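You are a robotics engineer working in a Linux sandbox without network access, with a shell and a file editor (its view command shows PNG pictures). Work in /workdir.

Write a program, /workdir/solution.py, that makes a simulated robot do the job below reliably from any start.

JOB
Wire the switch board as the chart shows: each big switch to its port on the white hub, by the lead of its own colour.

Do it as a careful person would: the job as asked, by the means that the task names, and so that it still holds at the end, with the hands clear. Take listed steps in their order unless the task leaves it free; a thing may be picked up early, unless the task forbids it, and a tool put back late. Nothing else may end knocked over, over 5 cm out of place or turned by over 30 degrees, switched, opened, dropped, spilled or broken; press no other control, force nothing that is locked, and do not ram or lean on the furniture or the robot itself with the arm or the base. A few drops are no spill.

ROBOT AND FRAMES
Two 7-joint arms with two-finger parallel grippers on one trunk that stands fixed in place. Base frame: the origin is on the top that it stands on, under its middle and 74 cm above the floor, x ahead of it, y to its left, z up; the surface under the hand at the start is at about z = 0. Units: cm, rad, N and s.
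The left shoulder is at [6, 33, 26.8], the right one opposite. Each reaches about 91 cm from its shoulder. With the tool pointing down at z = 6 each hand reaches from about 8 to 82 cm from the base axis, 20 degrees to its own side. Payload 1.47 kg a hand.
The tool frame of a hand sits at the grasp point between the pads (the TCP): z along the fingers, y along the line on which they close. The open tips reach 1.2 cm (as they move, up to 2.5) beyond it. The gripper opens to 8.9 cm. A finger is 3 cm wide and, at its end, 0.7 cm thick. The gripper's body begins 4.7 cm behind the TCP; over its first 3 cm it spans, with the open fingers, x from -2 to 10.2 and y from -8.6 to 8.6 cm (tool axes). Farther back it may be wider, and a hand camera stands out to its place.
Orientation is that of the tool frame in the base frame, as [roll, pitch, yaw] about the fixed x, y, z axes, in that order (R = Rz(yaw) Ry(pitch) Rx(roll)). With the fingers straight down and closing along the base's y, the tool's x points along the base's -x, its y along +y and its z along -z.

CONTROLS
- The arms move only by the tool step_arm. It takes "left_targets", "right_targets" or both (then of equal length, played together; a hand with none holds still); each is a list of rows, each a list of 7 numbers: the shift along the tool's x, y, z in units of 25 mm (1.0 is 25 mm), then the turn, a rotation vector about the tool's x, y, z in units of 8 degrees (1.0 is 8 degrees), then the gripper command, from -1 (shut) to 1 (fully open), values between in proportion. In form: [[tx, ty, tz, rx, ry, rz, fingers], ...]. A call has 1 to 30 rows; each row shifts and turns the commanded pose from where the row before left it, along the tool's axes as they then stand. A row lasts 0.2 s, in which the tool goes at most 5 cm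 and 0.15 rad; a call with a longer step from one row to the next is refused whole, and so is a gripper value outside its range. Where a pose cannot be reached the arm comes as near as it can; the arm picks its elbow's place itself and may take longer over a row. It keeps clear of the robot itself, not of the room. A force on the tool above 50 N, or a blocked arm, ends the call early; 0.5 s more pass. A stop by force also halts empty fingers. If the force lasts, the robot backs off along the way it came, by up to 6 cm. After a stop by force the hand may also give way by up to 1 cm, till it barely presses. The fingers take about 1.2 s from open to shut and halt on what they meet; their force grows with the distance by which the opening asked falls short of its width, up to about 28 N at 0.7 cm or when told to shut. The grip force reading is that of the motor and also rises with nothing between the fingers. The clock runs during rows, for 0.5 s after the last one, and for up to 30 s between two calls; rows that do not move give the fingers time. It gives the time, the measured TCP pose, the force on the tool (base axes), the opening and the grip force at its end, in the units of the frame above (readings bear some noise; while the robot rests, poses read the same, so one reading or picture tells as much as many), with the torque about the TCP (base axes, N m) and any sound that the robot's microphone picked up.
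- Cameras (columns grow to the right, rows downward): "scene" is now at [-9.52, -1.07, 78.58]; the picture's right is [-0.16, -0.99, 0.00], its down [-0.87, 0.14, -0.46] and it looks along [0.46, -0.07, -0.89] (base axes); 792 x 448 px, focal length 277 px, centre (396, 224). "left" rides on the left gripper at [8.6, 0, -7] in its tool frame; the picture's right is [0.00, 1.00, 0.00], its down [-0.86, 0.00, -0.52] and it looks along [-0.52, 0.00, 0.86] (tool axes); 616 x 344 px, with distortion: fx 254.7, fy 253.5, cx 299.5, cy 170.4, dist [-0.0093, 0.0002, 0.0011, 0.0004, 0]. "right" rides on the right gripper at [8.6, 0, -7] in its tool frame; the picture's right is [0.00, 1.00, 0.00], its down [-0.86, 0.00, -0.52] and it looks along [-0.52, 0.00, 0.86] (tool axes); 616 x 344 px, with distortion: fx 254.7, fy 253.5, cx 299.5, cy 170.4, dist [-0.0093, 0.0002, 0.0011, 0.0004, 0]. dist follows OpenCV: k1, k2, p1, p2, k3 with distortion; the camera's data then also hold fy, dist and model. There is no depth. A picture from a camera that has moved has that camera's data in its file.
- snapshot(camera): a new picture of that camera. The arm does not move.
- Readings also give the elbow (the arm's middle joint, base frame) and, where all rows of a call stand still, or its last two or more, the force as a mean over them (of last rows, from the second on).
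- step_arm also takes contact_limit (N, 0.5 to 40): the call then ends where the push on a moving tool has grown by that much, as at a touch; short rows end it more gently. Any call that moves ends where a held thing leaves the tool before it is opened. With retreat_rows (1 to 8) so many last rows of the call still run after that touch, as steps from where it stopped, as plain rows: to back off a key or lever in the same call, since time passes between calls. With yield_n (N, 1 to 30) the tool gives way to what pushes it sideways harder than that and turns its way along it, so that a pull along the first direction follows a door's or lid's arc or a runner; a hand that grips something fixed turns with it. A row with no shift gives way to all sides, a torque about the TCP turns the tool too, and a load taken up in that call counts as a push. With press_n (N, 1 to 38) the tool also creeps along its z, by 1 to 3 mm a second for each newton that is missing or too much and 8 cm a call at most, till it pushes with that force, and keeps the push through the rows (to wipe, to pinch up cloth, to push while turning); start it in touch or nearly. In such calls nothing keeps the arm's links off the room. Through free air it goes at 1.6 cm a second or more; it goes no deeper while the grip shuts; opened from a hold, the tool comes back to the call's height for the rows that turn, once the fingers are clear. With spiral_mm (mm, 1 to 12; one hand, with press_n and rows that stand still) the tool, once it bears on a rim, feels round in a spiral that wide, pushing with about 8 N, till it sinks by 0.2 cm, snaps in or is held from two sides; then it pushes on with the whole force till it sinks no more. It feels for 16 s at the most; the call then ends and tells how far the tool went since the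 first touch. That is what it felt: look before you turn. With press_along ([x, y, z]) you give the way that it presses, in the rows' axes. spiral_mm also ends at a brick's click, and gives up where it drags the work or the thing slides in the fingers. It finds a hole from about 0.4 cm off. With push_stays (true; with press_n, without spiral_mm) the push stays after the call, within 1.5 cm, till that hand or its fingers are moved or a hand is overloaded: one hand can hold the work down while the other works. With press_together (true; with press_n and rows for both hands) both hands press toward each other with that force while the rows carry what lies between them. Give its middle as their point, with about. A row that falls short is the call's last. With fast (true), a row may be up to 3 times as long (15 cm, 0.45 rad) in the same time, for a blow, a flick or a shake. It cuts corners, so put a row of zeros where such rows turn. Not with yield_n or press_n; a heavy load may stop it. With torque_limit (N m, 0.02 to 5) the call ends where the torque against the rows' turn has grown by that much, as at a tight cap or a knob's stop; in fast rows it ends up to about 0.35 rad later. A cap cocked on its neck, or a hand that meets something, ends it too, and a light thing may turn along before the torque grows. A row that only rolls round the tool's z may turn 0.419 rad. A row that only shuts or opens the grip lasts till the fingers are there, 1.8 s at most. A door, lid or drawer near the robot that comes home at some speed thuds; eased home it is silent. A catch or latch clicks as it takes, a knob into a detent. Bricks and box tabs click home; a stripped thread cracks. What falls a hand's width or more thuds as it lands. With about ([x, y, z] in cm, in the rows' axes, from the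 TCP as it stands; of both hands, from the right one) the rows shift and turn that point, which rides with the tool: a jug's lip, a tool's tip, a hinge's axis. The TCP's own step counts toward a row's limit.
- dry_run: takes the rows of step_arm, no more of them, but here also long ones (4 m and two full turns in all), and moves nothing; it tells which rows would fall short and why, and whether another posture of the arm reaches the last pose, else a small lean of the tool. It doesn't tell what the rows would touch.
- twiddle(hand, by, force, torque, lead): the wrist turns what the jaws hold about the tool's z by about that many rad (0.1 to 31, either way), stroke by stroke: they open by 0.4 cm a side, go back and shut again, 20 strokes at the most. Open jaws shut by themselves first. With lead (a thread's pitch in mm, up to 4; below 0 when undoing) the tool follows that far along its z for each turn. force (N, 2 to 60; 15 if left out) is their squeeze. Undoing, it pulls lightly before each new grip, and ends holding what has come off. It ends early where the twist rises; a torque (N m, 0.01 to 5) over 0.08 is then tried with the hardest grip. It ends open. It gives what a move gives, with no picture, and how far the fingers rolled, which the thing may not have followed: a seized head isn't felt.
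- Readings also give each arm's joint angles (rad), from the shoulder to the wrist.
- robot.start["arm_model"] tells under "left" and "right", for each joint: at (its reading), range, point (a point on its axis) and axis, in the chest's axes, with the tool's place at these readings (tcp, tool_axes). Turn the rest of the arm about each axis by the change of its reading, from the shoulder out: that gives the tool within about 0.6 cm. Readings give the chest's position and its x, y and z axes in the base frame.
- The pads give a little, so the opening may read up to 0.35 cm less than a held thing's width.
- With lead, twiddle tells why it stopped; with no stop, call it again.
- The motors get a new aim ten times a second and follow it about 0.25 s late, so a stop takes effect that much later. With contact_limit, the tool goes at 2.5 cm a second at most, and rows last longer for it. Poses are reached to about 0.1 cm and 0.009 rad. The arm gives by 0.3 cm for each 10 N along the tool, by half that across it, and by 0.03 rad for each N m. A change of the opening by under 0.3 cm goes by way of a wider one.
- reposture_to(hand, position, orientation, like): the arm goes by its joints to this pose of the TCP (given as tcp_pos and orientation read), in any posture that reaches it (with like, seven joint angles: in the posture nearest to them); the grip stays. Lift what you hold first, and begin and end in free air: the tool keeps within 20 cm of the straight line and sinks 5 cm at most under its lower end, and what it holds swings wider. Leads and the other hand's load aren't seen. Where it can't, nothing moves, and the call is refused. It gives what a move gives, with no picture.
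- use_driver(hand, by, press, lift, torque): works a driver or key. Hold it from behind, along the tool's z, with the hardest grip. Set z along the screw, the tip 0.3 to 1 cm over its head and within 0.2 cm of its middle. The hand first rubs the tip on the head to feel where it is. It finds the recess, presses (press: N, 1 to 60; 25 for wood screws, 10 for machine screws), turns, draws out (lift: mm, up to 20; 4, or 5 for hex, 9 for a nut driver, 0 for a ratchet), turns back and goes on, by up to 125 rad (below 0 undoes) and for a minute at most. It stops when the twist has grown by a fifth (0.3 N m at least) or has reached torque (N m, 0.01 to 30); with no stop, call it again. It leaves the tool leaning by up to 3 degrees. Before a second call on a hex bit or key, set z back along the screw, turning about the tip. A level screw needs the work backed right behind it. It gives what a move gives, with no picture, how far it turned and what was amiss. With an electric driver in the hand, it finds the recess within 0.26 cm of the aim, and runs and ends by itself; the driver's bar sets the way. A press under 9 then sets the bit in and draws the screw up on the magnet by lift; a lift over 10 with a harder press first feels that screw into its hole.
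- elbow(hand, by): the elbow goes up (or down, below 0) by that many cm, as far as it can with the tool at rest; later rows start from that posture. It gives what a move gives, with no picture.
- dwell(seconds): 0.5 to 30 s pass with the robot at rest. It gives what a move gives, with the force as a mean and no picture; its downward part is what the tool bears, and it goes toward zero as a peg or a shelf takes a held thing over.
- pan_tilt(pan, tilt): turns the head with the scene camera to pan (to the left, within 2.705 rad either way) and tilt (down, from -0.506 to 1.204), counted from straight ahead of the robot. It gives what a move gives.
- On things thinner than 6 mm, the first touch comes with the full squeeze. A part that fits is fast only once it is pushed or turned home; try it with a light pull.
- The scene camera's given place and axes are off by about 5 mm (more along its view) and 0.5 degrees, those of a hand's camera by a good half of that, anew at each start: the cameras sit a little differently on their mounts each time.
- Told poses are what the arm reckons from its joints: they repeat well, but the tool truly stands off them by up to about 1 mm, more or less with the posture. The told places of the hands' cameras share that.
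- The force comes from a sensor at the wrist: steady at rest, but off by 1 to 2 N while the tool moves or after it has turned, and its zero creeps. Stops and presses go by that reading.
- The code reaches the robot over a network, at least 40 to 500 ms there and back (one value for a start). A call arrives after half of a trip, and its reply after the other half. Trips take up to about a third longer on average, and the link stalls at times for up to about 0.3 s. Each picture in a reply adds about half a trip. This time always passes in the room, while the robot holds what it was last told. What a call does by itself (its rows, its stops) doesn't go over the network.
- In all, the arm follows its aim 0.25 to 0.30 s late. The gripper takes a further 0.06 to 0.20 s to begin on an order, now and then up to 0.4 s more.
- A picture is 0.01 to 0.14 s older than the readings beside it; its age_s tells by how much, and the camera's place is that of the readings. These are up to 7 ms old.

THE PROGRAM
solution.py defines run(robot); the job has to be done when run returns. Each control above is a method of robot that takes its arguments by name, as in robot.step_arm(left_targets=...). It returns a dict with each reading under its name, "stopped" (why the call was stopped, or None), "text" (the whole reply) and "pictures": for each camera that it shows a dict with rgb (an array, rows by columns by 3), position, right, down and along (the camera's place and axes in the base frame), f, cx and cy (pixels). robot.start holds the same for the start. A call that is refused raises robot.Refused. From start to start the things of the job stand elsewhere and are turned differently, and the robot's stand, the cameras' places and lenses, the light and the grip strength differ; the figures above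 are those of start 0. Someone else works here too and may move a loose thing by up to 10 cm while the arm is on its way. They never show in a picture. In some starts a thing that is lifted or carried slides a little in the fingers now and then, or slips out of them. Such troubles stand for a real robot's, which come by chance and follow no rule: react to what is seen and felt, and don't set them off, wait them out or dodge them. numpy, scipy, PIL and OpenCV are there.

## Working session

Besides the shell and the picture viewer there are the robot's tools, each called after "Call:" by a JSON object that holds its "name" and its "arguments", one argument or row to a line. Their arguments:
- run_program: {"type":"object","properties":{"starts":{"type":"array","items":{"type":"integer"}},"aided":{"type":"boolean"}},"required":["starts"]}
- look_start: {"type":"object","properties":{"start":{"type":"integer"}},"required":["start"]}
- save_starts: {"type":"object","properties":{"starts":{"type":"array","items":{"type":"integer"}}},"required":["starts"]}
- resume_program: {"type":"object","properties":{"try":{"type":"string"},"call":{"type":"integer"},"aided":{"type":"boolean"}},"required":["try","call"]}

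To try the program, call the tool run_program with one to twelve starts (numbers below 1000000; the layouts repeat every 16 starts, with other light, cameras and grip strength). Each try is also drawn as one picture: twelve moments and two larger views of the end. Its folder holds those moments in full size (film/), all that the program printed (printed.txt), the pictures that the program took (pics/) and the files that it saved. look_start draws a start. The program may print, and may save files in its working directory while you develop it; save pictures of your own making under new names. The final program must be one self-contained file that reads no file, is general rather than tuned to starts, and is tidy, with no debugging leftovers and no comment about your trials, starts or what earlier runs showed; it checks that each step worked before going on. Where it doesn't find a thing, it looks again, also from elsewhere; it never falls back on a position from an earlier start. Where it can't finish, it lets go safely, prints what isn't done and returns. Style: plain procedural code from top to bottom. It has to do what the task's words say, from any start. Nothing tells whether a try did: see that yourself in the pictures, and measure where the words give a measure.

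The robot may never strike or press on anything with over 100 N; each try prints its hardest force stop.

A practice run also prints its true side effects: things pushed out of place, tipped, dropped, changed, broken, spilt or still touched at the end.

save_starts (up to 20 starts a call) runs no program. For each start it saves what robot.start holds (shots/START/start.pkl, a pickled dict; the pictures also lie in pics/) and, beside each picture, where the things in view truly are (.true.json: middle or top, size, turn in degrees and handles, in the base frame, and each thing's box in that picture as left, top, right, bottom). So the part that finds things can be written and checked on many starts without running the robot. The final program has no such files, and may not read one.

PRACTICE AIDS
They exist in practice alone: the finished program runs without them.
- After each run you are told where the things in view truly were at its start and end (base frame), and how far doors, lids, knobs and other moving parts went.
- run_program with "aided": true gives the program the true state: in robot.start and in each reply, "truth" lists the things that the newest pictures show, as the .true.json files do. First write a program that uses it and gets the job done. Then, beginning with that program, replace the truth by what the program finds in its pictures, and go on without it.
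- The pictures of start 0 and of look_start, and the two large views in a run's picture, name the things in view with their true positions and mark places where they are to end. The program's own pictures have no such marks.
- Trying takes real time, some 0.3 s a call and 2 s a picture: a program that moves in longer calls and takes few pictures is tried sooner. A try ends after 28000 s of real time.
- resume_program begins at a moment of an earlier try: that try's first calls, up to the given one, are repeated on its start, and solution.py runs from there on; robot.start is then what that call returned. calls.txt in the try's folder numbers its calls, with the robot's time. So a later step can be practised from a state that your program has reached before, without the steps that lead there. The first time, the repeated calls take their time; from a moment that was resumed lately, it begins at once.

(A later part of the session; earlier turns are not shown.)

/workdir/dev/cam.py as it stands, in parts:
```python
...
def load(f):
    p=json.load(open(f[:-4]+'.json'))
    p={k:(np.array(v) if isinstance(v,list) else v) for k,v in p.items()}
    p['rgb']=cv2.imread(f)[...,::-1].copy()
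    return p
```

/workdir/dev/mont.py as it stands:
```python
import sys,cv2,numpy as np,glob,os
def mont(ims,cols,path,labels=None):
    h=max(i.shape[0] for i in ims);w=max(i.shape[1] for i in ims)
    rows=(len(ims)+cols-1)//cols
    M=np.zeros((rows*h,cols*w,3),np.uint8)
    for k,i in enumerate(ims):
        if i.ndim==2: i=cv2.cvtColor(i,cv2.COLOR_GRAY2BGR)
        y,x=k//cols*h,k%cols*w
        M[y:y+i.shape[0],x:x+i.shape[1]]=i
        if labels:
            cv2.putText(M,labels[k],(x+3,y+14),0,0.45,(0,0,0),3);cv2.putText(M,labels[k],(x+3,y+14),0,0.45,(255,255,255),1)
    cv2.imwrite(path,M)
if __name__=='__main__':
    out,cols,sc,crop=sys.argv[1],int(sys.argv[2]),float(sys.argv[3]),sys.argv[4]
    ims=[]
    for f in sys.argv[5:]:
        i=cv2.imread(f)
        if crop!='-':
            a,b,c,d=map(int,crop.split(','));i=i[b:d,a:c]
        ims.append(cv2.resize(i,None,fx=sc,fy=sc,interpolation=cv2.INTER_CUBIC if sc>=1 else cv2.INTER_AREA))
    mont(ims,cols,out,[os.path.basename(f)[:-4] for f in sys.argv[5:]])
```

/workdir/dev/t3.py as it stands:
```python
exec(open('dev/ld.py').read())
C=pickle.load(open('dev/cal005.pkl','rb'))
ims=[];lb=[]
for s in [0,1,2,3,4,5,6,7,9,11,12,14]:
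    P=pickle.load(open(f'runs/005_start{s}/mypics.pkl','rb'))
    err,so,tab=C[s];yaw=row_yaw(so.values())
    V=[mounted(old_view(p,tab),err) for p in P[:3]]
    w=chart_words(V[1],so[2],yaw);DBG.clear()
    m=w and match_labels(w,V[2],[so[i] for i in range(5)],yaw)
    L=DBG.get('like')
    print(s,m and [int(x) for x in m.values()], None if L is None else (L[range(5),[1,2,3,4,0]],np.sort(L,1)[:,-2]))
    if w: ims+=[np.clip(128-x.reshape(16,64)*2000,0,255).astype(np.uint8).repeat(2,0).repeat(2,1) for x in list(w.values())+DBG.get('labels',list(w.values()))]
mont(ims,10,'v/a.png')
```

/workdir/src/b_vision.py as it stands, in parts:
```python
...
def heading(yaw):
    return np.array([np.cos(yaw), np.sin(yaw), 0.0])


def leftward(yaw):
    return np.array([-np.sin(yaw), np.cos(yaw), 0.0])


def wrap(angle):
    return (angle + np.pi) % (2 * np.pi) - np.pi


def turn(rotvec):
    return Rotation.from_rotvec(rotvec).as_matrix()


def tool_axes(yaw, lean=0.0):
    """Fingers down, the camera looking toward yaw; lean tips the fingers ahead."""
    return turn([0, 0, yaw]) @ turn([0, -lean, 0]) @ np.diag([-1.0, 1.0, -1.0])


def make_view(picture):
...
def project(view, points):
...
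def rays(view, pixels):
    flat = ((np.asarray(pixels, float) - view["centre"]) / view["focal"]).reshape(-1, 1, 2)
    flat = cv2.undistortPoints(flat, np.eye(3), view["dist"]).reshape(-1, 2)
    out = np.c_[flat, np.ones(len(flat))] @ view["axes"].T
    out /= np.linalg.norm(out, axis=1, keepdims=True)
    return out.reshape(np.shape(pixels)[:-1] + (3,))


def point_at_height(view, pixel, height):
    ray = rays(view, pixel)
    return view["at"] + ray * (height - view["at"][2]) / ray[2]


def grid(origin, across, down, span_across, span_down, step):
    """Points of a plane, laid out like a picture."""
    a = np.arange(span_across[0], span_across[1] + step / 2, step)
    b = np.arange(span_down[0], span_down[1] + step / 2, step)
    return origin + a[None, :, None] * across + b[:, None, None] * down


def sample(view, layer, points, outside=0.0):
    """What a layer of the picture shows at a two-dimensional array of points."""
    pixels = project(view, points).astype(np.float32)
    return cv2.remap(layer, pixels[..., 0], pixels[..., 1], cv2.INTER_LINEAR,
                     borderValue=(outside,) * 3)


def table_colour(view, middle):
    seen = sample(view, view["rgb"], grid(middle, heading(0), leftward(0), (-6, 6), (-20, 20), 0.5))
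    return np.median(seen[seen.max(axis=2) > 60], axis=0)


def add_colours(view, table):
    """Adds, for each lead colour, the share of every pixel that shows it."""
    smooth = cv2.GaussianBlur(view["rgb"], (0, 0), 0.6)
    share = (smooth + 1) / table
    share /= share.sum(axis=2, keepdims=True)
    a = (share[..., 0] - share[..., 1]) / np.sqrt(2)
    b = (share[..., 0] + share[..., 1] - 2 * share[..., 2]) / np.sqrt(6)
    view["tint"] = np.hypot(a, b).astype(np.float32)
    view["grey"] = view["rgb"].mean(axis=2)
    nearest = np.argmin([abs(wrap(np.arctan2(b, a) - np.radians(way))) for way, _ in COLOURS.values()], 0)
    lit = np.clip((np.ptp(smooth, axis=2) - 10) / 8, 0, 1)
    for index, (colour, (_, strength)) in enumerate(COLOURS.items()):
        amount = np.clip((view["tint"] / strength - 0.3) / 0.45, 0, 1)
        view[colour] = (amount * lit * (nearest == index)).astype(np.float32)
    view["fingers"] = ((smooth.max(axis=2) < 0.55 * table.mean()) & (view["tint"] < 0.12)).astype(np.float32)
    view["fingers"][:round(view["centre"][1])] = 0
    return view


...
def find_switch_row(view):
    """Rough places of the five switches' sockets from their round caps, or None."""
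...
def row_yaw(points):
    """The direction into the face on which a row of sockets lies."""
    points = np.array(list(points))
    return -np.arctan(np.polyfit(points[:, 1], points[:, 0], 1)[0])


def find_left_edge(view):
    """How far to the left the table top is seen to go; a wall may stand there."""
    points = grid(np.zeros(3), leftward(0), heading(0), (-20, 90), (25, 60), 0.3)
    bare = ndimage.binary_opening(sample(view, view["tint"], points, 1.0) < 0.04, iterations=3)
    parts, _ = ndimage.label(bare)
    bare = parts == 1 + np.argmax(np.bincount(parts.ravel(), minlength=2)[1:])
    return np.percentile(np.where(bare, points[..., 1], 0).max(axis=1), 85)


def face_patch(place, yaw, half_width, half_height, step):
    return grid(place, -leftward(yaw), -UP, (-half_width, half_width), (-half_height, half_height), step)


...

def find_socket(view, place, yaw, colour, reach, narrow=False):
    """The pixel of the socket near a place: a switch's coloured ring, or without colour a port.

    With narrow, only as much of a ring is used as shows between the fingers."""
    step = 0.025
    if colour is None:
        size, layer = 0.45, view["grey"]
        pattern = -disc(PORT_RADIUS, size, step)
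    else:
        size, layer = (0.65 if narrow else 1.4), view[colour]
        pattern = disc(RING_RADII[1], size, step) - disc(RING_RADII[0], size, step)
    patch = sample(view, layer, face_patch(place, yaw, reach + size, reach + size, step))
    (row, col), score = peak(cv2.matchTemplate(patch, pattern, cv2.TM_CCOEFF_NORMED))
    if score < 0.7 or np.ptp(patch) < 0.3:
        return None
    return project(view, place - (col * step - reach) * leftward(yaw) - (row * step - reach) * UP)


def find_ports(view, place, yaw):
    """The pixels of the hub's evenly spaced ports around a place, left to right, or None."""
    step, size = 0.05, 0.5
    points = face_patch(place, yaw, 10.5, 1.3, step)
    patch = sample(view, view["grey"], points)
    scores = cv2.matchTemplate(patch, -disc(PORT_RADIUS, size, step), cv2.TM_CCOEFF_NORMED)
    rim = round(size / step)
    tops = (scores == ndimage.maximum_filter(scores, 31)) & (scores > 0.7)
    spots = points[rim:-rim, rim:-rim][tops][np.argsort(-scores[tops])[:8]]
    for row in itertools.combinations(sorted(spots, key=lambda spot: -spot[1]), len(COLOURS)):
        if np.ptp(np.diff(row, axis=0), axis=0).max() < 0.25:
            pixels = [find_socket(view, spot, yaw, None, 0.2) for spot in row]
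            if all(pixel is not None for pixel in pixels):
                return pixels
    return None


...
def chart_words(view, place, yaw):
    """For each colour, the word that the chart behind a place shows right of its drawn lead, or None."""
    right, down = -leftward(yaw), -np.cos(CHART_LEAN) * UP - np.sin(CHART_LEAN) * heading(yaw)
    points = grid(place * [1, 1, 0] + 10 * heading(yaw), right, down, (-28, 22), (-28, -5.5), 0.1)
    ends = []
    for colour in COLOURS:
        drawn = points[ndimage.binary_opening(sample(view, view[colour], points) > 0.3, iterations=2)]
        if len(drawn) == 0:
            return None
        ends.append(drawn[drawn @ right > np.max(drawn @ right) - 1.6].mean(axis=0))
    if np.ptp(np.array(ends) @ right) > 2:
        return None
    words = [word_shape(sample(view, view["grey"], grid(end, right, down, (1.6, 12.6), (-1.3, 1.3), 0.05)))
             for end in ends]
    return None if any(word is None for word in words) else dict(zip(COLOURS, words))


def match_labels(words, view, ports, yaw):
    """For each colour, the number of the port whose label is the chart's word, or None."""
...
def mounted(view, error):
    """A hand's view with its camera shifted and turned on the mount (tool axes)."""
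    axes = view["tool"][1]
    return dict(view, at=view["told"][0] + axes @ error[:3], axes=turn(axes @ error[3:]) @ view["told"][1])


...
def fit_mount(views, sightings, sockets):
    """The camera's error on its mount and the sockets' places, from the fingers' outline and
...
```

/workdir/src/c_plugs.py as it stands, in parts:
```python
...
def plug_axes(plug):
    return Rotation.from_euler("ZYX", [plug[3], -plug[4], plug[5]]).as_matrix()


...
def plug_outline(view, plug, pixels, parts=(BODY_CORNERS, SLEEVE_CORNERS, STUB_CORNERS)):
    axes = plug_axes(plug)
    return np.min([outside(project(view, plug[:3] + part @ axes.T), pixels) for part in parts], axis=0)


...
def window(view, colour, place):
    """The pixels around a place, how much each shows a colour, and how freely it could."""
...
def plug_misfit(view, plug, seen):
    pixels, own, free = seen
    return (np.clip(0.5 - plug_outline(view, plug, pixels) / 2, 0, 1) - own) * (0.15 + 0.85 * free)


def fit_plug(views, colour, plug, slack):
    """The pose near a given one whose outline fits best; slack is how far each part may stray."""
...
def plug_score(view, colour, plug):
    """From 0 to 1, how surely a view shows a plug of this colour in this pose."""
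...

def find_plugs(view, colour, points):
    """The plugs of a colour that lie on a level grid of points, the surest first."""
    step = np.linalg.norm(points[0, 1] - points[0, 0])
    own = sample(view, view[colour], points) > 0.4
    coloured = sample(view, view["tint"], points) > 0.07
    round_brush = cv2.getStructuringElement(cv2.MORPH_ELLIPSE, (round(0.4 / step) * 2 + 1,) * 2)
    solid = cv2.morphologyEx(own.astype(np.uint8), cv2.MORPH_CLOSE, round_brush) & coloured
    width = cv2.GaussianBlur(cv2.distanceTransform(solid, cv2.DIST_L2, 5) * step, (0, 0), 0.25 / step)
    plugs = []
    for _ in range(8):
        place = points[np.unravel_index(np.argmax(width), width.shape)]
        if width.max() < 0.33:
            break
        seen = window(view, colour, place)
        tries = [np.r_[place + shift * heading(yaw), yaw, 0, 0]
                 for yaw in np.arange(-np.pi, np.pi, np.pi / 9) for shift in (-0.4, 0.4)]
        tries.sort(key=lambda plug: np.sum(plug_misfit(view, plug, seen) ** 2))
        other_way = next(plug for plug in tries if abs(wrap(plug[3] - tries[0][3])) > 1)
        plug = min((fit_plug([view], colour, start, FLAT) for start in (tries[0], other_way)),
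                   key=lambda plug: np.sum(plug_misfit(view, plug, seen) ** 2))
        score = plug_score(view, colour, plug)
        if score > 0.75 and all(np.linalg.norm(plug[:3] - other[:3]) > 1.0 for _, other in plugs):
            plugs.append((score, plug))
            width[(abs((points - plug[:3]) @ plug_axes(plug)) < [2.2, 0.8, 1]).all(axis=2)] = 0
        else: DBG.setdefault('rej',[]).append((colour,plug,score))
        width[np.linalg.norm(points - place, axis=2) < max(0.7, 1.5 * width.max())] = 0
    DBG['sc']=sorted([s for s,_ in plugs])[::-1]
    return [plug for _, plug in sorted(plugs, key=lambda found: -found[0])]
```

```bash
cd /workdir && cat > src/a_head.py <<'E'
"""Wire the switch board as its chart shows.

The left hand is raised out of the way. The right hand finds the board, reads the chart and the
hub's labels, and then takes the ten plugs one by one from the table and pushes each into its
socket until it snaps home. Lengths are in cm, angles in rad, forces in N; places are in the
base frame.
"""
import itertools

import cv2
import numpy as np
from scipy import ndimage
from scipy.optimize import least_squares, linear_sum_assignment
from scipy.spatial.transform import Rotation

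UP = np.array([0.0, 0.0, 1.0])
LEVEL = np.array([1.0, 1.0, 0.0])
SIGNS = np.array(list(itertools.product((1, -1), repeat=3)))

# Each colour as seen against the table's own colour: direction (degrees) and strength.
COLOURS = {"red": (33, 0.24), "orange": (57, 0.235), "yellow": (83, 0.24),
           "green": (177, 0.16), "blue": (254, 0.29)}

# A plug along its own axis, counted from the middle of its body.
BODY = np.array([1.37, 0.6, 0.6])    # half sizes
SLEEVE_END = -2.28
PIN_TIP = 2.75
PIN_LENGTH = 1.4
CIRCLE = np.array([(0, np.cos(angle), np.sin(angle)) for angle in np.arange(10) * np.pi / 5])
BODY_CORNERS = np.concatenate([SIGNS * (BODY - 0.24 + 0.24 * axis) for axis in np.eye(3)])
SLEEVE_CORNERS = np.r_[0.48 * CIRCLE + [-BODY[0], 0, 0], 0.28 * CIRCLE + [SLEEVE_END, 0, 0]]
STUB_CORNERS = np.r_[0.2 * CIRCLE + [SLEEVE_END, 0, 0], 0.2 * CIRCLE + [SLEEVE_END - 0.8, 0, 0]]

# How far a fit may change a plug's pose [x, y, z, yaw, pitch, roll].
FLAT = (1, 1, 0, 0.5, 0, 0)
FREE = (1, 1, 0.5, 0.5, 0.2, 0.1)

# The board and the chart.
SOCKET_Z = 3.3
CAP_Z, CAP_RADIUS, CAP_SETBACK = 5.8, 2.2, 3.0
RING_RADII = (0.55, 1.12)
PORT_RADIUS = 0.25
LABEL_RISE = 1.55
CHART_LEAN = 0.45

# The arm.
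SHOULDER = np.array([6.0, -33.0, 0.0])
WRIST_LENGTH = 24.7    # from the wrist to the grasp point
REACH = 69.0           # from the shoulder to the wrist, with some to spare
TRAVEL_Z = 9.5         # at this height the fingers and a held plug clear the board
FINGER_TIP, FINGER_HALF_WIDTH, FINGER_THICKNESS = 2.42, 1.6, 0.7
WIDE, AJAR, SHUT = 8.9, 2.3, 0.0

# Edges of a wide open finger in the tool frame, with y counted from the pad.
FINGER_EDGES = [((1.62, 0.27, 0.9), (1.62, 0.52, 0.9)), ((0.9, 0.05, 1.16), (-0.9, 0.05, 1.16)),
                ((-1.57, 0.05, 0.6), (-1.57, 0.05, -1.2)), ((1.62, 0.65, -0.1), (1.62, 0.65, 0.8))]
E
python3 - <<'E'
s=open('/workdir/src/b_vision.py').read()
s=s.replace('np.clip((view["tint"] / strength - 0.3) / 0.45, 0, 1)','np.clip(2 * view["tint"] / strength - 0.5, 0, 1)').replace('place * [1, 1, 0]','place * LEVEL')
open('/workdir/src/b_vision.py','w').write(s)
s=open('/workdir/src/c_plugs.py').read()
a=s.index('def find_plugs')
s=s[:a]+'''def has_cord(view, colour, plug):
    """Whether a cord of its colour goes on behind a plug, or could beyond the picture's edge."""
    behind = np.array([[plug[:3] - distance * heading(plug[3] + bend) for bend in np.arange(-1.2, 1.2, 0.02)]
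                       for distance in np.arange(4.5, 8, 0.25)])
    return (sample(view, view[colour], behind).max(axis=1) > 0.3).sum() >= 8 or project(view, behind[6, 60])[1] < 0


def find_plugs(view, colour, points):
    """The plugs of a colour that lie on a level grid of points, the surest first."""
    step = np.linalg.norm(points[0, 1] - points[0, 0])
    own = (sample(view, view[colour], points) > 0.55).astype(np.uint8)
    brush = cv2.getStructuringElement(cv2.MORPH_ELLIPSE, (round(0.4 / step) * 2 + 1,) * 2)
    solid = cv2.morphologyEx(own, cv2.MORPH_CLOSE, brush) & (sample(view, view["tint"], points) > 0.07)
    width = cv2.GaussianBlur(cv2.distanceTransform(solid, cv2.DIST_L2, 5) * step, (0, 0), 0.25 / step)
    plugs = []
    for _ in range(14):
        place, half_width = points[np.unravel_index(np.argmax(width), width.shape)], width.max()
        if half_width < 0.33:
            break
        width[np.linalg.norm(points - place, axis=2) < max(0.8, 1.5 * half_width)] = 0
        if half_width > 1.7:
            continue
        seen = window(view, colour, place)
        tries = [np.r_[place + shift * heading(yaw), yaw, 0, 0]
                 for yaw in np.arange(-np.pi, np.pi, np.pi / 9) for shift in (-0.4, 0.4)]
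        tries.sort(key=lambda plug: np.sum(plug_misfit(view, plug, seen) ** 2))
        other_way = next(plug for plug in tries if abs(wrap(plug[3] - tries[0][3])) > 1)
        plug = min((fit_plug([view], colour, start, FLAT) for start in (tries[0], other_way)),
                   key=lambda plug: np.sum(plug_misfit(view, plug, seen) ** 2))
        score = plug_score(view, colour, plug)
        if score > 0.75 and has_cord(view, colour, plug) and all(
                np.linalg.norm(plug[:3] - other[:3]) > 1.0 for _, other in plugs):
            plugs.append((score, plug))
            width[(abs((points - plug[:3]) @ plug_axes(plug)) < [2.4, 0.9, 1]).all(axis=2)] = 0
    return [plug for _, plug in sorted(plugs, key=lambda found: -found[0])]


def find_clutter(views, colour, plug):
    """Points around a plug at which all views agree that there is some other piece of a lead."""
    level = grid(plug[:3] * LEVEL, heading(plug[3]), leftward(plug[3]), (-6, 4.5), (-3, 3), 0.12).reshape(-1, 3)
    points = level + np.arange(0.2, 4.5, 0.15)[:, None, None] * UP
    local = (points - plug[:3]) @ plug_axes(plug)
    own_cord = (local[..., 0] < SLEEVE_END) & (abs(local[..., 1]) < 0.8)
    filled = np.zeros(points.shape[:2], bool)
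    for other in COLOURS:
        shares = []
        for view in views:
            layer = cv2.erode(view[other], None)
            if other == colour:
                pixels = window(view, colour, plug[:3])[0]
                cols, rows = pixels[plug_outline(view, plug, pixels) < 2].astype(int).T
                layer[rows, cols] = 0
            shares.append(sample(view, layer, points))
        filled |= (np.min(shares, axis=0) > 0.5) & ~(own_cord & (other == colour))
    return points[filled]
'''
open('/workdir/src/c_plugs.py','w').write(s)
E
cat > src/d_motion.py <<'E'


# ---------------------------------------------------------------- moving and looking
# A pose is a place and a matrix of tool axes. The dict job holds the robot and what is known so far.

def read_pose(reply, hand="right"):
    return (np.array(reply[hand + "_tcp_pos"], float),
            Rotation.from_euler("xyz", reply[hand + "_orientation"]).as_matrix())


def rows_through(poses, gap, step):
    rows = []
    for (place, axes), (goal, goal_axes) in zip(poses, poses[1:]):
        rotvec = Rotation.from_matrix(axes.T @ goal_axes).as_rotvec()
        count = int(max(np.linalg.norm(goal - place) / step, np.linalg.norm(rotvec) / 0.14)) + 1
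        for index in range(count):
            shift = (goal - place) @ axes @ turn(rotvec * index / count) / count
            rows.append(np.r_[shift / 2.5, rotvec / count / np.radians(8), 2 * gap / WIDE - 1].tolist())
    return rows


def move(job, *poses, step=3.5, **options):
    """Takes the right hand through some poses; False if it was stopped on the way."""
    rows = rows_through([read_pose(job["now"]), *poses], job["gap"], step)
    for first in range(0, len(rows), 30):
        job["now"] = job["robot"].step_arm(right_targets=rows[first:first + 30], **options)
        job["heard"] += "".join(job["now"]["text"].split("heard")[1:])
        if job["now"]["stopped"]:
            return False
    return True


def nudge(job, shift, **options):
    place, axes = read_pose(job["now"])
    return move(job, (place + shift, axes), **options)


def set_gap(job, gap):
    job["gap"] = gap
    nudge(job, np.zeros(3))
    return job["now"]["right_finger_gap"]


def settle(job, pose, point=np.zeros(3)):
    """Trims the hand's pose until a point of the tool frame is where that pose puts it."""
    for _ in range(3):
        place, axes = read_pose(job["now"])
        error = pose[0] + pose[1] @ point - place - axes @ point
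        if np.linalg.norm(error) > 0.6 or np.linalg.norm(axes - pose[1]) > 0.1:
            return False
        if np.linalg.norm(error @ axes * [0.4, 1, 1]) < 0.06:
            break
        nudge(job, error)
    return True


def reaching(place, axes, hinge=None):
    """The tool's axes, tipped about a hinge just as far as the arm needs to get to a place."""
    outward = (place - SHOULDER) * LEVEL
    if hinge is None:
        hinge = np.cross(outward, UP) / np.linalg.norm(outward)
    for angle in np.arange(0, 0.7, 0.02):
        tipped = turn(angle * hinge) @ axes
        if np.linalg.norm(outward - WRIST_LENGTH * tipped[:, 2] * LEVEL) < REACH:
            break
    return tipped


def above(pose):
    return pose[0] * LEVEL + max(pose[0][2], TRAVEL_Z) * UP, pose[1]


def look(job):
    view = make_view(job["robot"].snapshot(camera="right")["pictures"]["right"])
    view.update(told=(view["at"], view["axes"]), tool=read_pose(job["now"]), gap=job["now"]["right_finger_gap"])
    if job["table"] is None:
        job["table"] = table_colour(view, view["tool"][0] * LEVEL)
    return add_colours(mounted(view, job["mount"]), job["table"])


def look_from(job, place, yaw, lean=0.0):
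    move(job, above(read_pose(job["now"])), (place, reaching(place, tool_axes(yaw, lean))))
    return look(job)


def look_at_board(job, ahead, left, height, lean):
    """A picture from a place that is counted from the middle of the board's face."""
    return look_from(job, by_board(job, ahead, left, height), job["yaw"], lean)


def by_board(job, ahead, left, height):
    ends = sorted(job["sockets"].values(), key=lambda place: place[1])
    return (ends[0] + ends[-1]) / 2 * LEVEL + ahead * heading(job["yaw"]) + left * leftward(job["yaw"]) + height * UP
E
cat > src/e_job.py <<'E'


# ---------------------------------------------------------------- getting to know the board

def raise_left_hand(job):
    place, axes = read_pose(job["now"], "left")
    rows = rows_through([(place, axes), (place * LEVEL + 56 * UP, axes)], AJAR, 3.5)
    job["now"] = job["robot"].step_arm(left_targets=rows)


def find_board(job):
    """Notes roughly where the switches are, from the head's camera; False if it doesn't see them."""
    robot = job["robot"]
    picture = robot.start["pictures"]["scene"]
    for pan in (None, 0.0, 0.3, -0.3):
        if pan is not None:
            move(job, (SHOULDER + [30, 0, 30], tool_axes(-0.5)))
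            robot.pan_tilt(pan=pan, tilt=1.0)
            picture = robot.snapshot(camera="scene")["pictures"]["scene"]
        view = make_view(picture)
        row = find_switch_row(add_colours(view, table_colour(view, 25 * heading(0))))
        if row is not None:
            job.update(sockets=row, yaw=row_yaw(row.values()))
            return True
    return False


def measure_board(job, aside):
    """Measures all ten sockets and the camera's mount. Gives a close view of the hub, or None."""
    sockets = {colour: job["sockets"][colour] for colour in COLOURS}
    lefts = np.sort([(place - by_board(job, 0, 0, 0)) @ leftward(job["yaw"]) for place in sockets.values()])
    hub = lefts[np.argmax(np.diff(lefts)):][:2].mean()
    views = [look_at_board(job, -13, aside, 24, 0.2), look_at_board(job, -13, aside, 13, 0.5),
             look_at_board(job, -3, hub + aside / 2, 11, 0.5)]
    rings = {colour: find_socket(views[1], place, job["yaw"], colour, 2.0) for colour, place in sockets.items()}
    if any(pixel is None for pixel in rings.values()):
        return None
    sockets = {colour: point_at_height(views[1], pixel, SOCKET_Z) for colour, pixel in rings.items()}
    mount, sockets, _ = fit_mount(views, [(views[1], *ring) for ring in rings.items()], sockets)
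    rough = {"sockets": sockets, "yaw": row_yaw(sockets.values())}
    close = mounted(views[2], mount)
    ports = find_ports(close, by_board(rough, 0, hub, SOCKET_Z), rough["yaw"])
    if ports is None:
        return None
    sockets.update(enumerate(point_at_height(close, pixel, SOCKET_Z) for pixel in ports))
    sightings = [(view, name, find_socket(mounted(view, mount), place, rough["yaw"], name, 0.8))
                 for view in views for name, place in sockets.items() if in_clear_view(view, place)]
    mount, sockets, scatter = fit_mount(views, [seen for seen in sightings if seen[2] is not None], sockets)
    if scatter > 0.8:
        return None
    job.update(mount=mount, sockets=sockets, yaw=row_yaw(sockets.values()))
    return mounted(views[2], mount)


def read_wiring(job):
    """The colour of the lead that belongs in each socket, or None."""
    for aside in (0, -3, 3, -6):
        hub_view = measure_board(job, aside)
        if hub_view is None:
            continue
        ports = [job["sockets"][number] for number in range(len(COLOURS))]
        words = chart_words(look_at_board(job, -10, aside - 5, 24, 0.9), np.mean(ports, axis=0), job["yaw"])
        numbers = words and match_labels(words, hub_view, ports, job["yaw"])
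        if numbers:
            return {socket: colour for colour, number in numbers.items() for socket in (colour, int(number))}
    return None


# ---------------------------------------------------------------- choosing a plug and a grip

def table_grid(job):
    return grid(by_board(job, 0, 0, BODY[2]), leftward(job["yaw"]), heading(job["yaw"]), (-45, 45), (-42, -0.5), 0.1)


def open_sockets(job, colour):
    """The sockets that still lack the lead of a colour, from left to right."""
    names = [name for name, wanted in job["wiring"].items() if wanted == colour and name not in job["seated"]]
    return sorted(names, key=lambda name: -job["sockets"][name][1])


def choose_plug(job, view):
    """The colour, the pose and the socket of the loose plug to take next, or None."""
    points = table_grid(job)
    choices = []
    for colour in COLOURS:
        names = open_sockets(job, colour)
        plugs = find_plugs(view, colour, points)[:len(names)] if names else []
        if not plugs:
            continue
        plugs.sort(key=lambda plug: -plug[1])
        ways = [job["sockets"][name][1] - plug[1] for name, plug in zip(names, plugs)]
        leading = 0 if sum(ways) > 0 else len(plugs) - 1
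        crowd = sum(1 - window(view, colour, plug[:3])[2].mean() for plug in plugs)
        cost = job["setbacks"][colour] / 3 + len(names) + 2 * (len(names) - len(plugs)) + crowd
        choices.append((cost, colour, plugs[leading], names[leading] if len(plugs) == len(names) else None))
    return min(choices, key=lambda choice: choice[0])[1:] if choices else None


def hand_yaw(plug):
    """The hand's yaw over a plug: the plug's own, or the opposite where the wrist can't turn so far."""
    outward = plug[:3] - SHOULDER
    yaw = wrap(plug[3])
    if yaw > np.arctan2(outward[1], outward[0]) - 0.1:
        return yaw - np.pi
    return yaw + np.pi if yaw < -2.9 else yaw


def inspect_plug(job, colour, plug):
    """Looks at a plug from both sides and from behind. Gives its pose and the clutter around it, or None."""
    yaw = hand_yaw(plug)
    place = plug[:3] * LEVEL + TRAVEL_Z * UP
    views = [look_from(job, place + ahead * heading(yaw) + left * leftward(yaw), yaw)
             for ahead, left in ((2, -5), (6, 5), (1, 0))]
    near = grid(plug[:3] * LEVEL + BODY[2] * UP, leftward(0), heading(0), (-3, 3), (-3, 3), 0.1)
    found = find_plugs(views[-1], colour, near)
    if not found:
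        return None
    plug = fit_plug(views, colour, min(found, key=lambda other: np.linalg.norm(other[:3] - plug[:3])), FREE)
    if plug[2] < BODY[2] + 0.15 and abs(plug[4]) < 0.07:
        plug = fit_plug(views, colour, np.r_[plug[:2], BODY[2], plug[3], 0, 0], FLAT)
    if np.median([plug_score(view, colour, plug) for view in views]) < 0.7:
        return None
    return plug, find_clutter(views, colour, plug)


def grip_pose(plug, along, gap, clearance):
    """The hand's pose with the fingers around a point of a plug's axis and their tips off the table."""
    point = plug[:3] + along * plug_axes(plug)[:, 0]
    axes = reaching(point, tool_axes(hand_yaw(plug)))
    tips = (SIGNS * [FINGER_HALF_WIDTH, gap / 2 + FINGER_THICKNESS, 0] + FINGER_TIP * UP) @ axes.T
    depth = max(FINGER_TIP - 0.45, (clearance - point[2] - tips[:, 2].min()) / -axes[2, 2])
    return point - depth * axes[:, 2], axes


def plan_grip(job, plug, clutter):
    """The pose for the best grip, and whether that is a clean grip on the plug's body."""
    grips = []
    for along in (-0.5, -1.0, 0.5, 1.5, -2.0, -3.0, -4.0):
        pose = grip_pose(plug, along, AJAR, 0.22)
        x, y, z = ((clutter - pose[0]) @ pose[1]).T
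        beside = (abs(x) < FINGER_HALF_WIDTH + 0.15) & (abs(y) < AJAR / 2 + FINGER_THICKNESS + 0.15)
        if beside.any() and along > -2.5:
            pose = grip_pose(plug, along, AJAR, 0.48)
            beside &= clutter[:, 2] > 0.6
        caught = np.sum(beside & (abs(y) < AJAR / 2)) + 0.3 * np.sum(beside)
        x, y, z = ((clutter - plug[:3]) @ plug_axes(plug)).T
        lifted = np.sum((x > along) & (x < PIN_TIP) & (abs(y) < BODY[1]) & (z > 0.2))
        corners = pose[0] + (SIGNS * [FINGER_HALF_WIDTH, 3.0, FINGER_TIP]) @ pose[1].T
        cramped = np.max((corners - by_board(job, -0.8, 0, 0)) @ heading(job["yaw"]))
        clean = -1.1 < along < 0 and caught + lifted < 15 and cramped < 0
        grips.append((not clean, caught + 5 * abs(along + 0.5) + 2000 * max(cramped, 0), pose))
    unclean, _, pose = min(grips, key=lambda grip: grip[:2])
    return pose, not unclean


def clear_spot(job, view, colour, plug):
    """A pose near a plug in which it would lie in the open, facing the board and within reach."""
    points = table_grid(job)
    cluttered = (sample(view, view["tint"], points, 1.0) > 0.07) & (np.linalg.norm(points - plug[:3], axis=2) > 0)
    own = ndimage.binary_dilation(sample(view, view[colour], points) > 0.1, iterations=3)
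    along, across, _ = np.moveaxis((points - plug[:3]) @ turn(plug[3] * UP), 2, 0)
    cluttered &= ~(own & (abs(across) < np.maximum(1.3, -0.4 * along)) & (abs(along) < 12))
    room = ndimage.distance_transform_edt(~cluttered) * 0.1
    room = ndimage.minimum_filter1d(room, 45, axis=0)
    distance = np.linalg.norm(points - plug[:3], axis=2)
    cost = 4 * np.maximum(3.2 - room, 0) + 0.6 * distance + 4 * np.maximum(3 - distance, 0)
    cost += 5 * np.maximum((points - by_board(job, -9, 0, 0)) @ heading(job["yaw"]), 0)
    cost += 5 * np.maximum(abs(np.linalg.norm(points - SHOULDER, axis=2) - 45) - 21, 0)
    for name in job["seated"]:
        if job["wiring"][name] == colour:
            cost += 5 * np.maximum(np.linalg.norm(points - job["sockets"][name], axis=2) - 28, 0)
    return points[np.unravel_index(np.argmin(cost), cost.shape)]


# ---------------------------------------------------------------- handling a plug

def let_go(job):
    set_gap(job, AJAR)
    place, axes = read_pose(job["now"])
    clear = place - 1.5 * axes[:, 2], axes
    move(job, clear, above(clear), step=1.5)


def take(job, pose):
    """Lowers the fingers to a pose and shuts them. Gives the width of what they hold, 0 if they can't get there."""
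    move(job, above(pose))
    if move(job, pose, step=0.5, contact_limit=5) and settle(job, pose, FINGER_TIP * UP):
        return set_gap(job, SHUT)
    return 0.0


def lay_down(job, plug, grip, spot, lift):
    """Brings a plug that was taken with a grip to a spot, turned toward the board, and lets it go."""
    yaw = hand_yaw(plug)
    swing = np.clip(yaw + wrap(job["yaw"] - plug[3]), -2.9, 0.3) - yaw
    along = (grip[0] - plug[:3]) @ heading(plug[3])
    place = spot * LEVEL + along * heading(plug[3] + swing) + (grip[0][2] - plug[2] + BODY[2] + 0.1) * UP
    axes = tool_axes(yaw + swing)
    start, start_axes = read_pose(job["now"])
    height = max(place[2] + lift, start[2])
    move(job, (start * LEVEL + height * UP, start_axes), (place * LEVEL + height * UP, axes), contact_limit=6)
    nudge(job, (place[2] - job["now"]["right_tcp_pos"][2]) * UP, step=0.5, contact_limit=4)
    let_go(job)


def held_plug(job, view, colour, hold):
    """Whether a view shows the plug alone between the fingers, and where it was taken."""
    place, axes = view["tool"]
    along = axes @ hold[1]
    plug = np.r_[place + axes @ hold[0], Rotation.from_matrix(
        np.c_[along, axes[:, 1], np.cross(along, axes[:, 1])]).as_euler("ZYX") * [1, -1, 1]]
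    fitted = fit_plug([view], colour, plug, (1, 1, 0, 0, 0, 0))
    slide = (fitted[:3] - plug[:3]) @ along
    score = plug_score(view, colour, fitted)
    NOTE('held', slide, score, view["gap"], plug, fit_plug([view], colour, plug, (1, 1, 1, 0, 0.3, 0)) - plug, TERR(colour, plug))
    return abs(view["gap"] - 2 * BODY[1]) < 0.12 and abs(slide) < 0.25 and score > 0.75


def push_home(job, socket, tip):
    """Pushes the held plug, whose tip is at a point of the tool frame, into a socket until it snaps."""
    ahead = heading(job["yaw"])

    def depth():
        place, axes = read_pose(job["now"])
        return (place + axes @ tip - socket) @ ahead

    heard = len(job["heard"])
    nudge(job, (0.8 - depth()) * ahead, step=0.2, contact_limit=8)
    if depth() < 0.3:
        pose = read_pose(job["now"])
        move(job, pose, pose, press_n=9, spiral_mm=5, press_along=(ahead @ pose[1]).tolist())
    for _ in range(2):
        if depth() > 0.3 and "snap" not in job["heard"][heard:]:
            nudge(job, (PIN_LENGTH + 0.5 - depth()) * ahead, step=0.15, contact_limit=16)
    return "snap" in job["heard"][heard:]


def insert(job, name, hold):
    """Carries the held plug to its socket and plugs it in; False if it is not in."""
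    colour, socket, ahead = job["wiring"][name], job["sockets"][name], heading(job["yaw"])
    tip = hold[0] + PIN_TIP * hold[1]
    axes = reaching(socket - 2 * ahead, tool_axes(job["yaw"], np.arctan2(hold[1][2], -hold[1][0])), ahead)
    before = socket - 1.5 * ahead - axes @ tip, axes
    if not move(job, above(read_pose(job["now"])), above(before), before, contact_limit=6):
        return False
    view = look(job)
    if not held_plug(job, view, colour, hold):
        return False
    pixel = find_socket(view, socket, job["yaw"], name, 0.4, narrow=True)
    if pixel is not None:
        ray = rays(view, pixel)
        error = view["at"] + ray * ((socket - view["at"]) @ ahead) / (ray @ ahead) - socket
        NOTE('socket error', error)
        socket = socket + error * [1, 1, 0.5]
    before = socket - 0.6 * ahead - axes @ tip, axes
    if move(job, before, step=0.5, contact_limit=6) and settle(job, before, tip) and push_home(job, socket, tip):
        nudge(job, 0.04 * np.dot(job["now"]["right_wrist_force"], ahead) * ahead)
        let_go(job)
        return True
    nudge(job, -2.5 * ahead, step=0.4)
    return False


def plug_in(job, view, colour, plug, name):
    """One try at a plug: it is plugged in if it can be taken cleanly, else moved into the open."""
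    seen = inspect_plug(job, colour, plug)
    if seen is None:
        return False
    plug, clutter = seen
    pose, clean = plan_grip(job, plug, clutter)
    width = take(job, pose)
    if width < 0.1:
        let_go(job)
        return False
    grip = read_pose(job["now"])
    along = plug_axes(plug)[:, 0] @ grip[1] * [1, 0, 1]
    hold = (plug[:3] - grip[0]) @ grip[1] * [1, 0, 1], along / np.linalg.norm(along)
    lift = 0.6
    if clean and name is not None and along[0] < 0 and -0.1 < along[2] < 0.3 and held_plug(job, look(job), colour, hold):
        if insert(job, name, hold):
            return True
        lift = TRAVEL_Z - grip[0][2]
    if job["now"]["right_finger_gap"] < 0.1:
        let_go(job)
    else:
        lay_down(job, plug, grip, clear_spot(job, view, colour, plug), lift)
    return False


# ---------------------------------------------------------------- the job

def run(robot):
    job = {"robot": robot, "now": robot.start, "gap": WIDE, "heard": "", "table": None, "mount": np.zeros(6),
           "seated": set(), "setbacks": dict.fromkeys(COLOURS, 0)}
    raise_left_hand(job)
    if not find_board(job):
        print("Not done: the switch board was not found.")
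        return
    job["wiring"] = read_wiring(job)
    if job["wiring"] is None:
        print("Not done: the chart or the hub's labels could not be read.")
        return
    job["gap"] = AJAR
    lookouts = [(-17, 0, 25, 0), (-17, -15, 18, 0), (-17, 15, 18, 0), (-17, 0, 25, -0.4)]
    misses = 0
    for _ in range(22):
        if len(job["seated"]) == len(job["wiring"]) or misses >= len(lookouts):
            break
        view = look_at_board(job, *lookouts[misses])
        choice = choose_plug(job, view)
        if choice is None:
            misses += 1
            continue
        misses = 0
        colour, plug, name = choice
        if plug_in(job, view, colour, plug, name):
            job["seated"].add(name)
            job["setbacks"][colour] = 0
        else:
            job["setbacks"][colour] += 1
    for left in (-17, 0, 17):
        look_at_board(job, -4, left, 13, 0.2)
    look_at_board(job, *lookouts[0])
    print("Not plugged:", [name for name in job["wiring"] if name not in job["seated"]])
E
cat > src/z_dev.py <<'E'


# ---- development logging
import pickle, time, traceback
np.set_printoptions(precision=2, suppress=True, linewidth=250)
DBG = {}
_L = {"depth": 0, "views": [], "truth": None, "calls": 0, "f": None, "ev": []}


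def _s(x):
    if isinstance(x, dict):
        if "rgb" in x: return "<view %s>" % x.get("n")
        if "robot" in x: return ""
        return "{" + ", ".join(f"{k}:{_s(v)}" for k, v in x.items()) + "}"
    if isinstance(x, np.ndarray):
        if x.shape == (3, 3): return "R" + str(Rotation.from_matrix(x @ np.diag([-1., 1, -1])).as_euler("ZYX"))
        return str(x) if x.size < 13 else f"<{x.shape}>"
    if isinstance(x, (list, tuple)): return "(" + ", ".join(_s(v) for v in x[:12]) + ")"
    if isinstance(x, (float, np.floating)): return "%.2f" % x
    return str(x)


def NOTE(*a):
    _L["f"].write(" " * _L["depth"] + " ".join(_s(x) for x in a) + "\n"); _L["f"].flush()


def TERR(colour, plug):
    L = [t for t in _L["truth"] or [] if t["name"] == colour + " plug"]
    if not L: return None
    t = min(L, key=lambda t: np.linalg.norm(t["centre"] - plug[:3]))
    d = plug[:3] + 0.25 * plug_axes(plug)[:, 0] - t["centre"]
    return np.array([d @ heading(plug[3]), d @ leftward(plug[3]), d[2], (np.degrees(plug[3]) - t["yaw"]) % 180 - 90, t["tilt"] - 90])


class _Robot:
    def __init__(self, robot): self.r = robot; self.start = robot.start; self.Refused = robot.Refused
    def __getattr__(self, name):
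        def call(**k):
            r = getattr(self.r, name)(**k); _L["calls"] += 1
            if r.get("truth") and name == "snapshot": _L["truth"] = r["truth"]
            if "right_tcp_pos" in r:
                extra = [l[:110] for l in r["text"].split("\n") if not l.startswith(("t:", "left", "right", "chest", "head "))]
                NOTE("#%d" % _L["calls"], "t", r["t"], np.array(r["right_tcp_pos"]), read_pose(r)[1], "F", np.array(r["right_wrist_force"]), "gap", r["right_finger_gap"],
                     "j7", r["right_joint angles"][6], {a: b for a, b in k.items() if "targets" not in a}, *extra)
                _L["t"] = r["t"]
            return r
        return call


def _trace(name):
    inner = globals()[name]
    def outer(*a, **k):
        NOTE(">", name, *[x for x in a if not isinstance(x, list)]); _L["depth"] += 1
        try: r = inner(*a, **k)
        finally: _L["depth"] -= 1
        NOTE("<", name, r, TERR(a[1], r[0]) if name == "inspect_plug" and r else "")
        if name == "plug_in": _L["ev"].append(a[2][0].upper() if r else a[2][0])
        if name in ("inspect_plug", "plan_grip", "choose_plug", "clear_spot", "held_plug"): _L["views"][-1].setdefault("res", []).append((name, [x for x in a[1:] if not isinstance(x, dict)], r))
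        return r
    globals()[name] = outer


for _n in "fit_mount read_wiring choose_plug inspect_plug plan_grip clear_spot take lay_down held_plug push_home insert plug_in check_sockets reseat".split():
    if _n in globals(): _trace(_n)
_look = look


def look(job):
    v = _look(job); v["n"] = _L["calls"]
    tag = next(f.name for f in traceback.extract_stack()[-2::-1] if not f.name.startswith(("look", "<")))
    _L["views"].append(dict({k: v[k] for k in ("at", "axes", "focal", "centre", "dist", "told", "tool", "gap", "n")}, truth=_L["truth"], tag=tag,
                            job=pickle.loads(pickle.dumps({k: x for k, x in job.items() if k not in ("robot", "now")}))))
    NOTE("look", v["n"], tag)
    return v


_run = run


def run(robot):
    _L["f"] = open("log.txt", "w"); t0 = time.process_time()
    try: _run(_Robot(robot))
    except Exception: print(traceback.format_exc()[-600:])
    pickle.dump(_L["views"], open("views.pkl", "wb"))
    print("".join(_L["ev"]), "t", _L.get("t"), "cpu %.0f" % (time.process_time() - t0))
E
cat > mk.sh <<'E'
#!/bin/sh
cd /workdir
if [ "$1" = final ]; then cat src/[a-y]_*.py > solution.py; else cat src/[a-z]_*.py > solution.py; fi
python3 -c "import solution" && wc -l solution.py
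E
chmod +x mk.sh
python3 - <<'E'
s=open('/workdir/src/b_vision.py').read()
s=s.replace('''def find_socket(view, place, yaw, colour, reach, narrow=False):
    """The pixel of the socket near a place: a switch's coloured ring, or without colour a port.
''','''def in_clear_view(view, place):
    """Whether a place shows in a hand's picture, away from its edges and from the fingers."""
    col, row = project(view, place)
    return 30 < col < view["grey"].shape[1] - 30 and 20 < row < view["centre"][1] + 25


def find_socket(view, place, yaw, name, reach, narrow=False):
    """The pixel of a socket near a place: a switch's ring, named by its colour, or a numbered port.
''').replace('''    if colour is None:
        size, layer = 0.45''','''    if name not in COLOURS:
        size, layer = 0.45''').replace('(0.65 if narrow else 1.4), view[colour]','(0.75 if narrow else 1.4), view[name]')
a=s.index('def find_left_edge');b=s.index('def face_patch')
s=s[:a]+s[b:]
s=s.replace("pixels = [find_socket(view, spot, yaw, None, 0.2) for spot in row]","pixels = [find_socket(view, spot, yaw, number, 0.2) for number, spot in enumerate(row)]")
open('/workdir/src/b_vision.py','w').write(s)
E
./mk.sh; cat > dev/t8.py <<'E'
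exec(open('dev/ld.py').read())
for s in range(16):
    st=pickle.load(open(f'shots/{s}/start.pkl','rb'))
    v=make_view(st['pictures']['scene']);row=find_switch_row(add_colours(v,table_colour(v,25*heading(0))))
    print(s,row and ((row['red']+row['orange'])/2+[4,0,0]).round(1)[:2],end='; ')
E
python3 dev/t8.py; python3 dev/t3.py | cut -c1-20 | tr '\n' ' '
```

```text
977 solution.py
0 [51.4 -0. ]; 1 [40.9  1.1]; 2 [44.3  3.8]; 3 [45.3  1. ]; 4 [45.4  6.4]; 5 [44.8 -0.1]; 6 [50.  12.6]; 7 [49.   7.9]; 8 [46.6  1. ]; 9 [50.5  1.5]; 10 [45.3  2.4]; 11 [44.4 -0.6]; 12 [51.3 -1.2]; 13 [45.8  1. ]; 14 [46.6  0.5]; 15 [45.1 -1. ]; 0 [1, 2, 3, 4, 0] (a 1 [1, 2, 3, 4, 0] (a 2 [1, 2, 3, 4, 0] (a 3 [1, 2, 3, 4, 0] (a 4 [1, 2, 3, 4, 0] (a 5 [1, 2, 3, 4, 0] (a 6 [1, 2, 3, 4, 0] (a 7 [1, 2, 3, 4, 0] (a 9 [1, 2, 3, 4, 0] (a 11 [1, 2, 3, 4, 0] ( 12 [1, 2, 3, 4, 0] ( 14 [1, 2, 3, 4, 0] ( 
```

Call:
{"name": "run_program", "arguments": {
  "starts": [0,6],
  "aided": true
}}

```text
start 0: the program ran to its end; ended at 829 s after 364 calls; force stops 0; side effects: none; picture: runs/006_start0/film.png
truly, at the start (base frame, cm): yellow lead middle [24.0, 17.6, 0.3]; yellow plug middle [34.1, 25.5, 0.6], turned 121.0 degrees; yellow plug middle [35.3, 20.1, 0.6], turned 119.0 degrees; red lead middle [24.5, 10.5, 0.4]; red plug middle [37.2, 12.8, 0.6], turned 93.0 degrees; red plug middle [35.6, 8.0, 0.6], turned 95.0 degrees; orange lead middle [28.7, 3.3, 0.3]; orange plug middle [40.5, 2.1, 0.6], turned 70.0 degrees; orange plug middle [39.5, -3.2, 0.6], turned 68.0 degrees; green lead middle [27.2, -13.6, 0.4]; green plug middle [38.8, -10.2, 0.6], turned 97.0 degrees; green plug middle [39.4, -15.5, 0.6], turned 91.0 degrees; blue lead middle [29.2, -20.0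, 0.3]; blue plug middle [41.4, -19.5, 0.6], turned 82.0 degrees; blue plug middle [40.5, -24.9, 0.6], turned 79.0 degrees; ball top middle [39.6, -36.5, 2.7], turned 90.0 degrees
truly, at the end (base frame, cm): yellow lead middle [27.4, 0.5, 1.7]; yellow plug middle [34.1, 13.8, 3.3], turned 106.0 degrees; yellow plug middle [40.3, -8.8, 3.3], turned 105.0 degrees; red lead middle [25.7, -4.4, 0.4]; red plug middle [31.3, 6.4, 0.6], turned 114.0 degrees; red plug middle [33.4, -6.0, 0.9], turned 150.0 degrees; orange lead middle [32.3, -18.2, 1.3]; orange plug middle [39.7, -5.9, 3.3], turned 106.0 degrees; orange plug middle [45.6, -26.6, 3.3], turned 106.0 degrees; green lead middle [28.0, -4.0, 2.3]; green plug middle [35.9, 7.1, 3.3], turned 106.0 degrees; green plug middle [41.3, -11.7, 3.3], turned 106.0 degrees; blue lead middle [26.0, -22.0, 0.5]; blue plug middle [35.9, -18.6, 0.6], turned 84.0 degrees; blue plug middle [39.5, -24.3, 0.6], turned 78.0 degrees; switch board middle [43.8, -1.6, 3.1], turned -74.0 degrees
Not plugged: ['red', 1, 'blue', 0]
OOYyyyrGgGyyrryyrYrrbb t 828.6 cpu 69

start 6: the program ran to its end; ended at 741 s after 398 calls; force stops 0; side effects: none; picture: runs/006_start6/film.png
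truly, at the start (base frame, cm): yellow lead middle [26.1, 26.6, 0.3]; yellow plug middle [35.3, 33.8, 0.6], turned 117.0 degrees; yellow plug middle [36.6, 32.9, 0.6], turned 129.0 degrees; red lead middle [20.4, 15.2, 0.5]; red plug middle [30.5, 21.0, 0.6], turned -64.0 degrees; red plug middle [32.3, 15.2, 0.6], turned -88.0 degrees; orange lead middle [27.0, 10.6, 0.3]; orange plug middle [39.3, 13.0, 0.6], turned 84.0 degrees; orange plug middle [38.3, 7.1, 0.6], turned 95.0 degrees; green lead middle [25.5, 2.0, 0.3]; green plug middle [37.5, 0.1, 0.6], turned 63.0 degrees; green plug middle [35.8, -4.9, 0.6], turned 67.0 degrees; blue lead middle [24.0, -16.1, 0.3]; blue plug middle [34.8, -10.3, 0.6], turned 105.0 degrees; blue plug middle [36.2, -15.6, 0.6], turned 105.0 degrees; switch board middle [49.9, 12.4, 3.1], turned -91.0 degrees
truly, at the end (base frame, cm): yellow lead middle [21.9, 25.0, 0.3]; yellow plug middle [31.3, 34.5, 0.6], turned 130.0 degrees; yellow plug middle [29.6, 31.3, 0.6], turned 145.0 degrees; red lead middle [19.7, 15.7, 2.3]; red plug middle [23.7, 31.7, 4.2], turned -69.0 degrees; red plug middle [18.8, 11.0, 1.1], turned 135.0 degrees; orange lead middle [28.7, -2.9, 1.7]; orange plug middle [34.0, 6.2, 3.7], turned 112.0 degrees; orange plug middle [41.9, -13.8, 3.3], turned 111.0 degrees; green lead middle [22.2, 6.1, 2.4]; green plug middle [28.9, 18.7, 4.0], turned 112.0 degrees; green plug middle [36.1, 0.6, 3.6], turned 112.0 degrees; blue lead middle [18.6, -13.6, 0.3]; blue plug middle [27.2, -6.5, 0.6], turned 100.0 degrees; blue plug middle [32.5, -13.8, 0.6], turned 99.0 degrees; switch board middle [37.6, 10.9, 3.6], turned -68.0 degrees
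Not plugged: [1, 'yellow', 3, 'blue', 0]
OOrGggGbbrbrbRrrrrrrrr t 740.5 cpu 83
```

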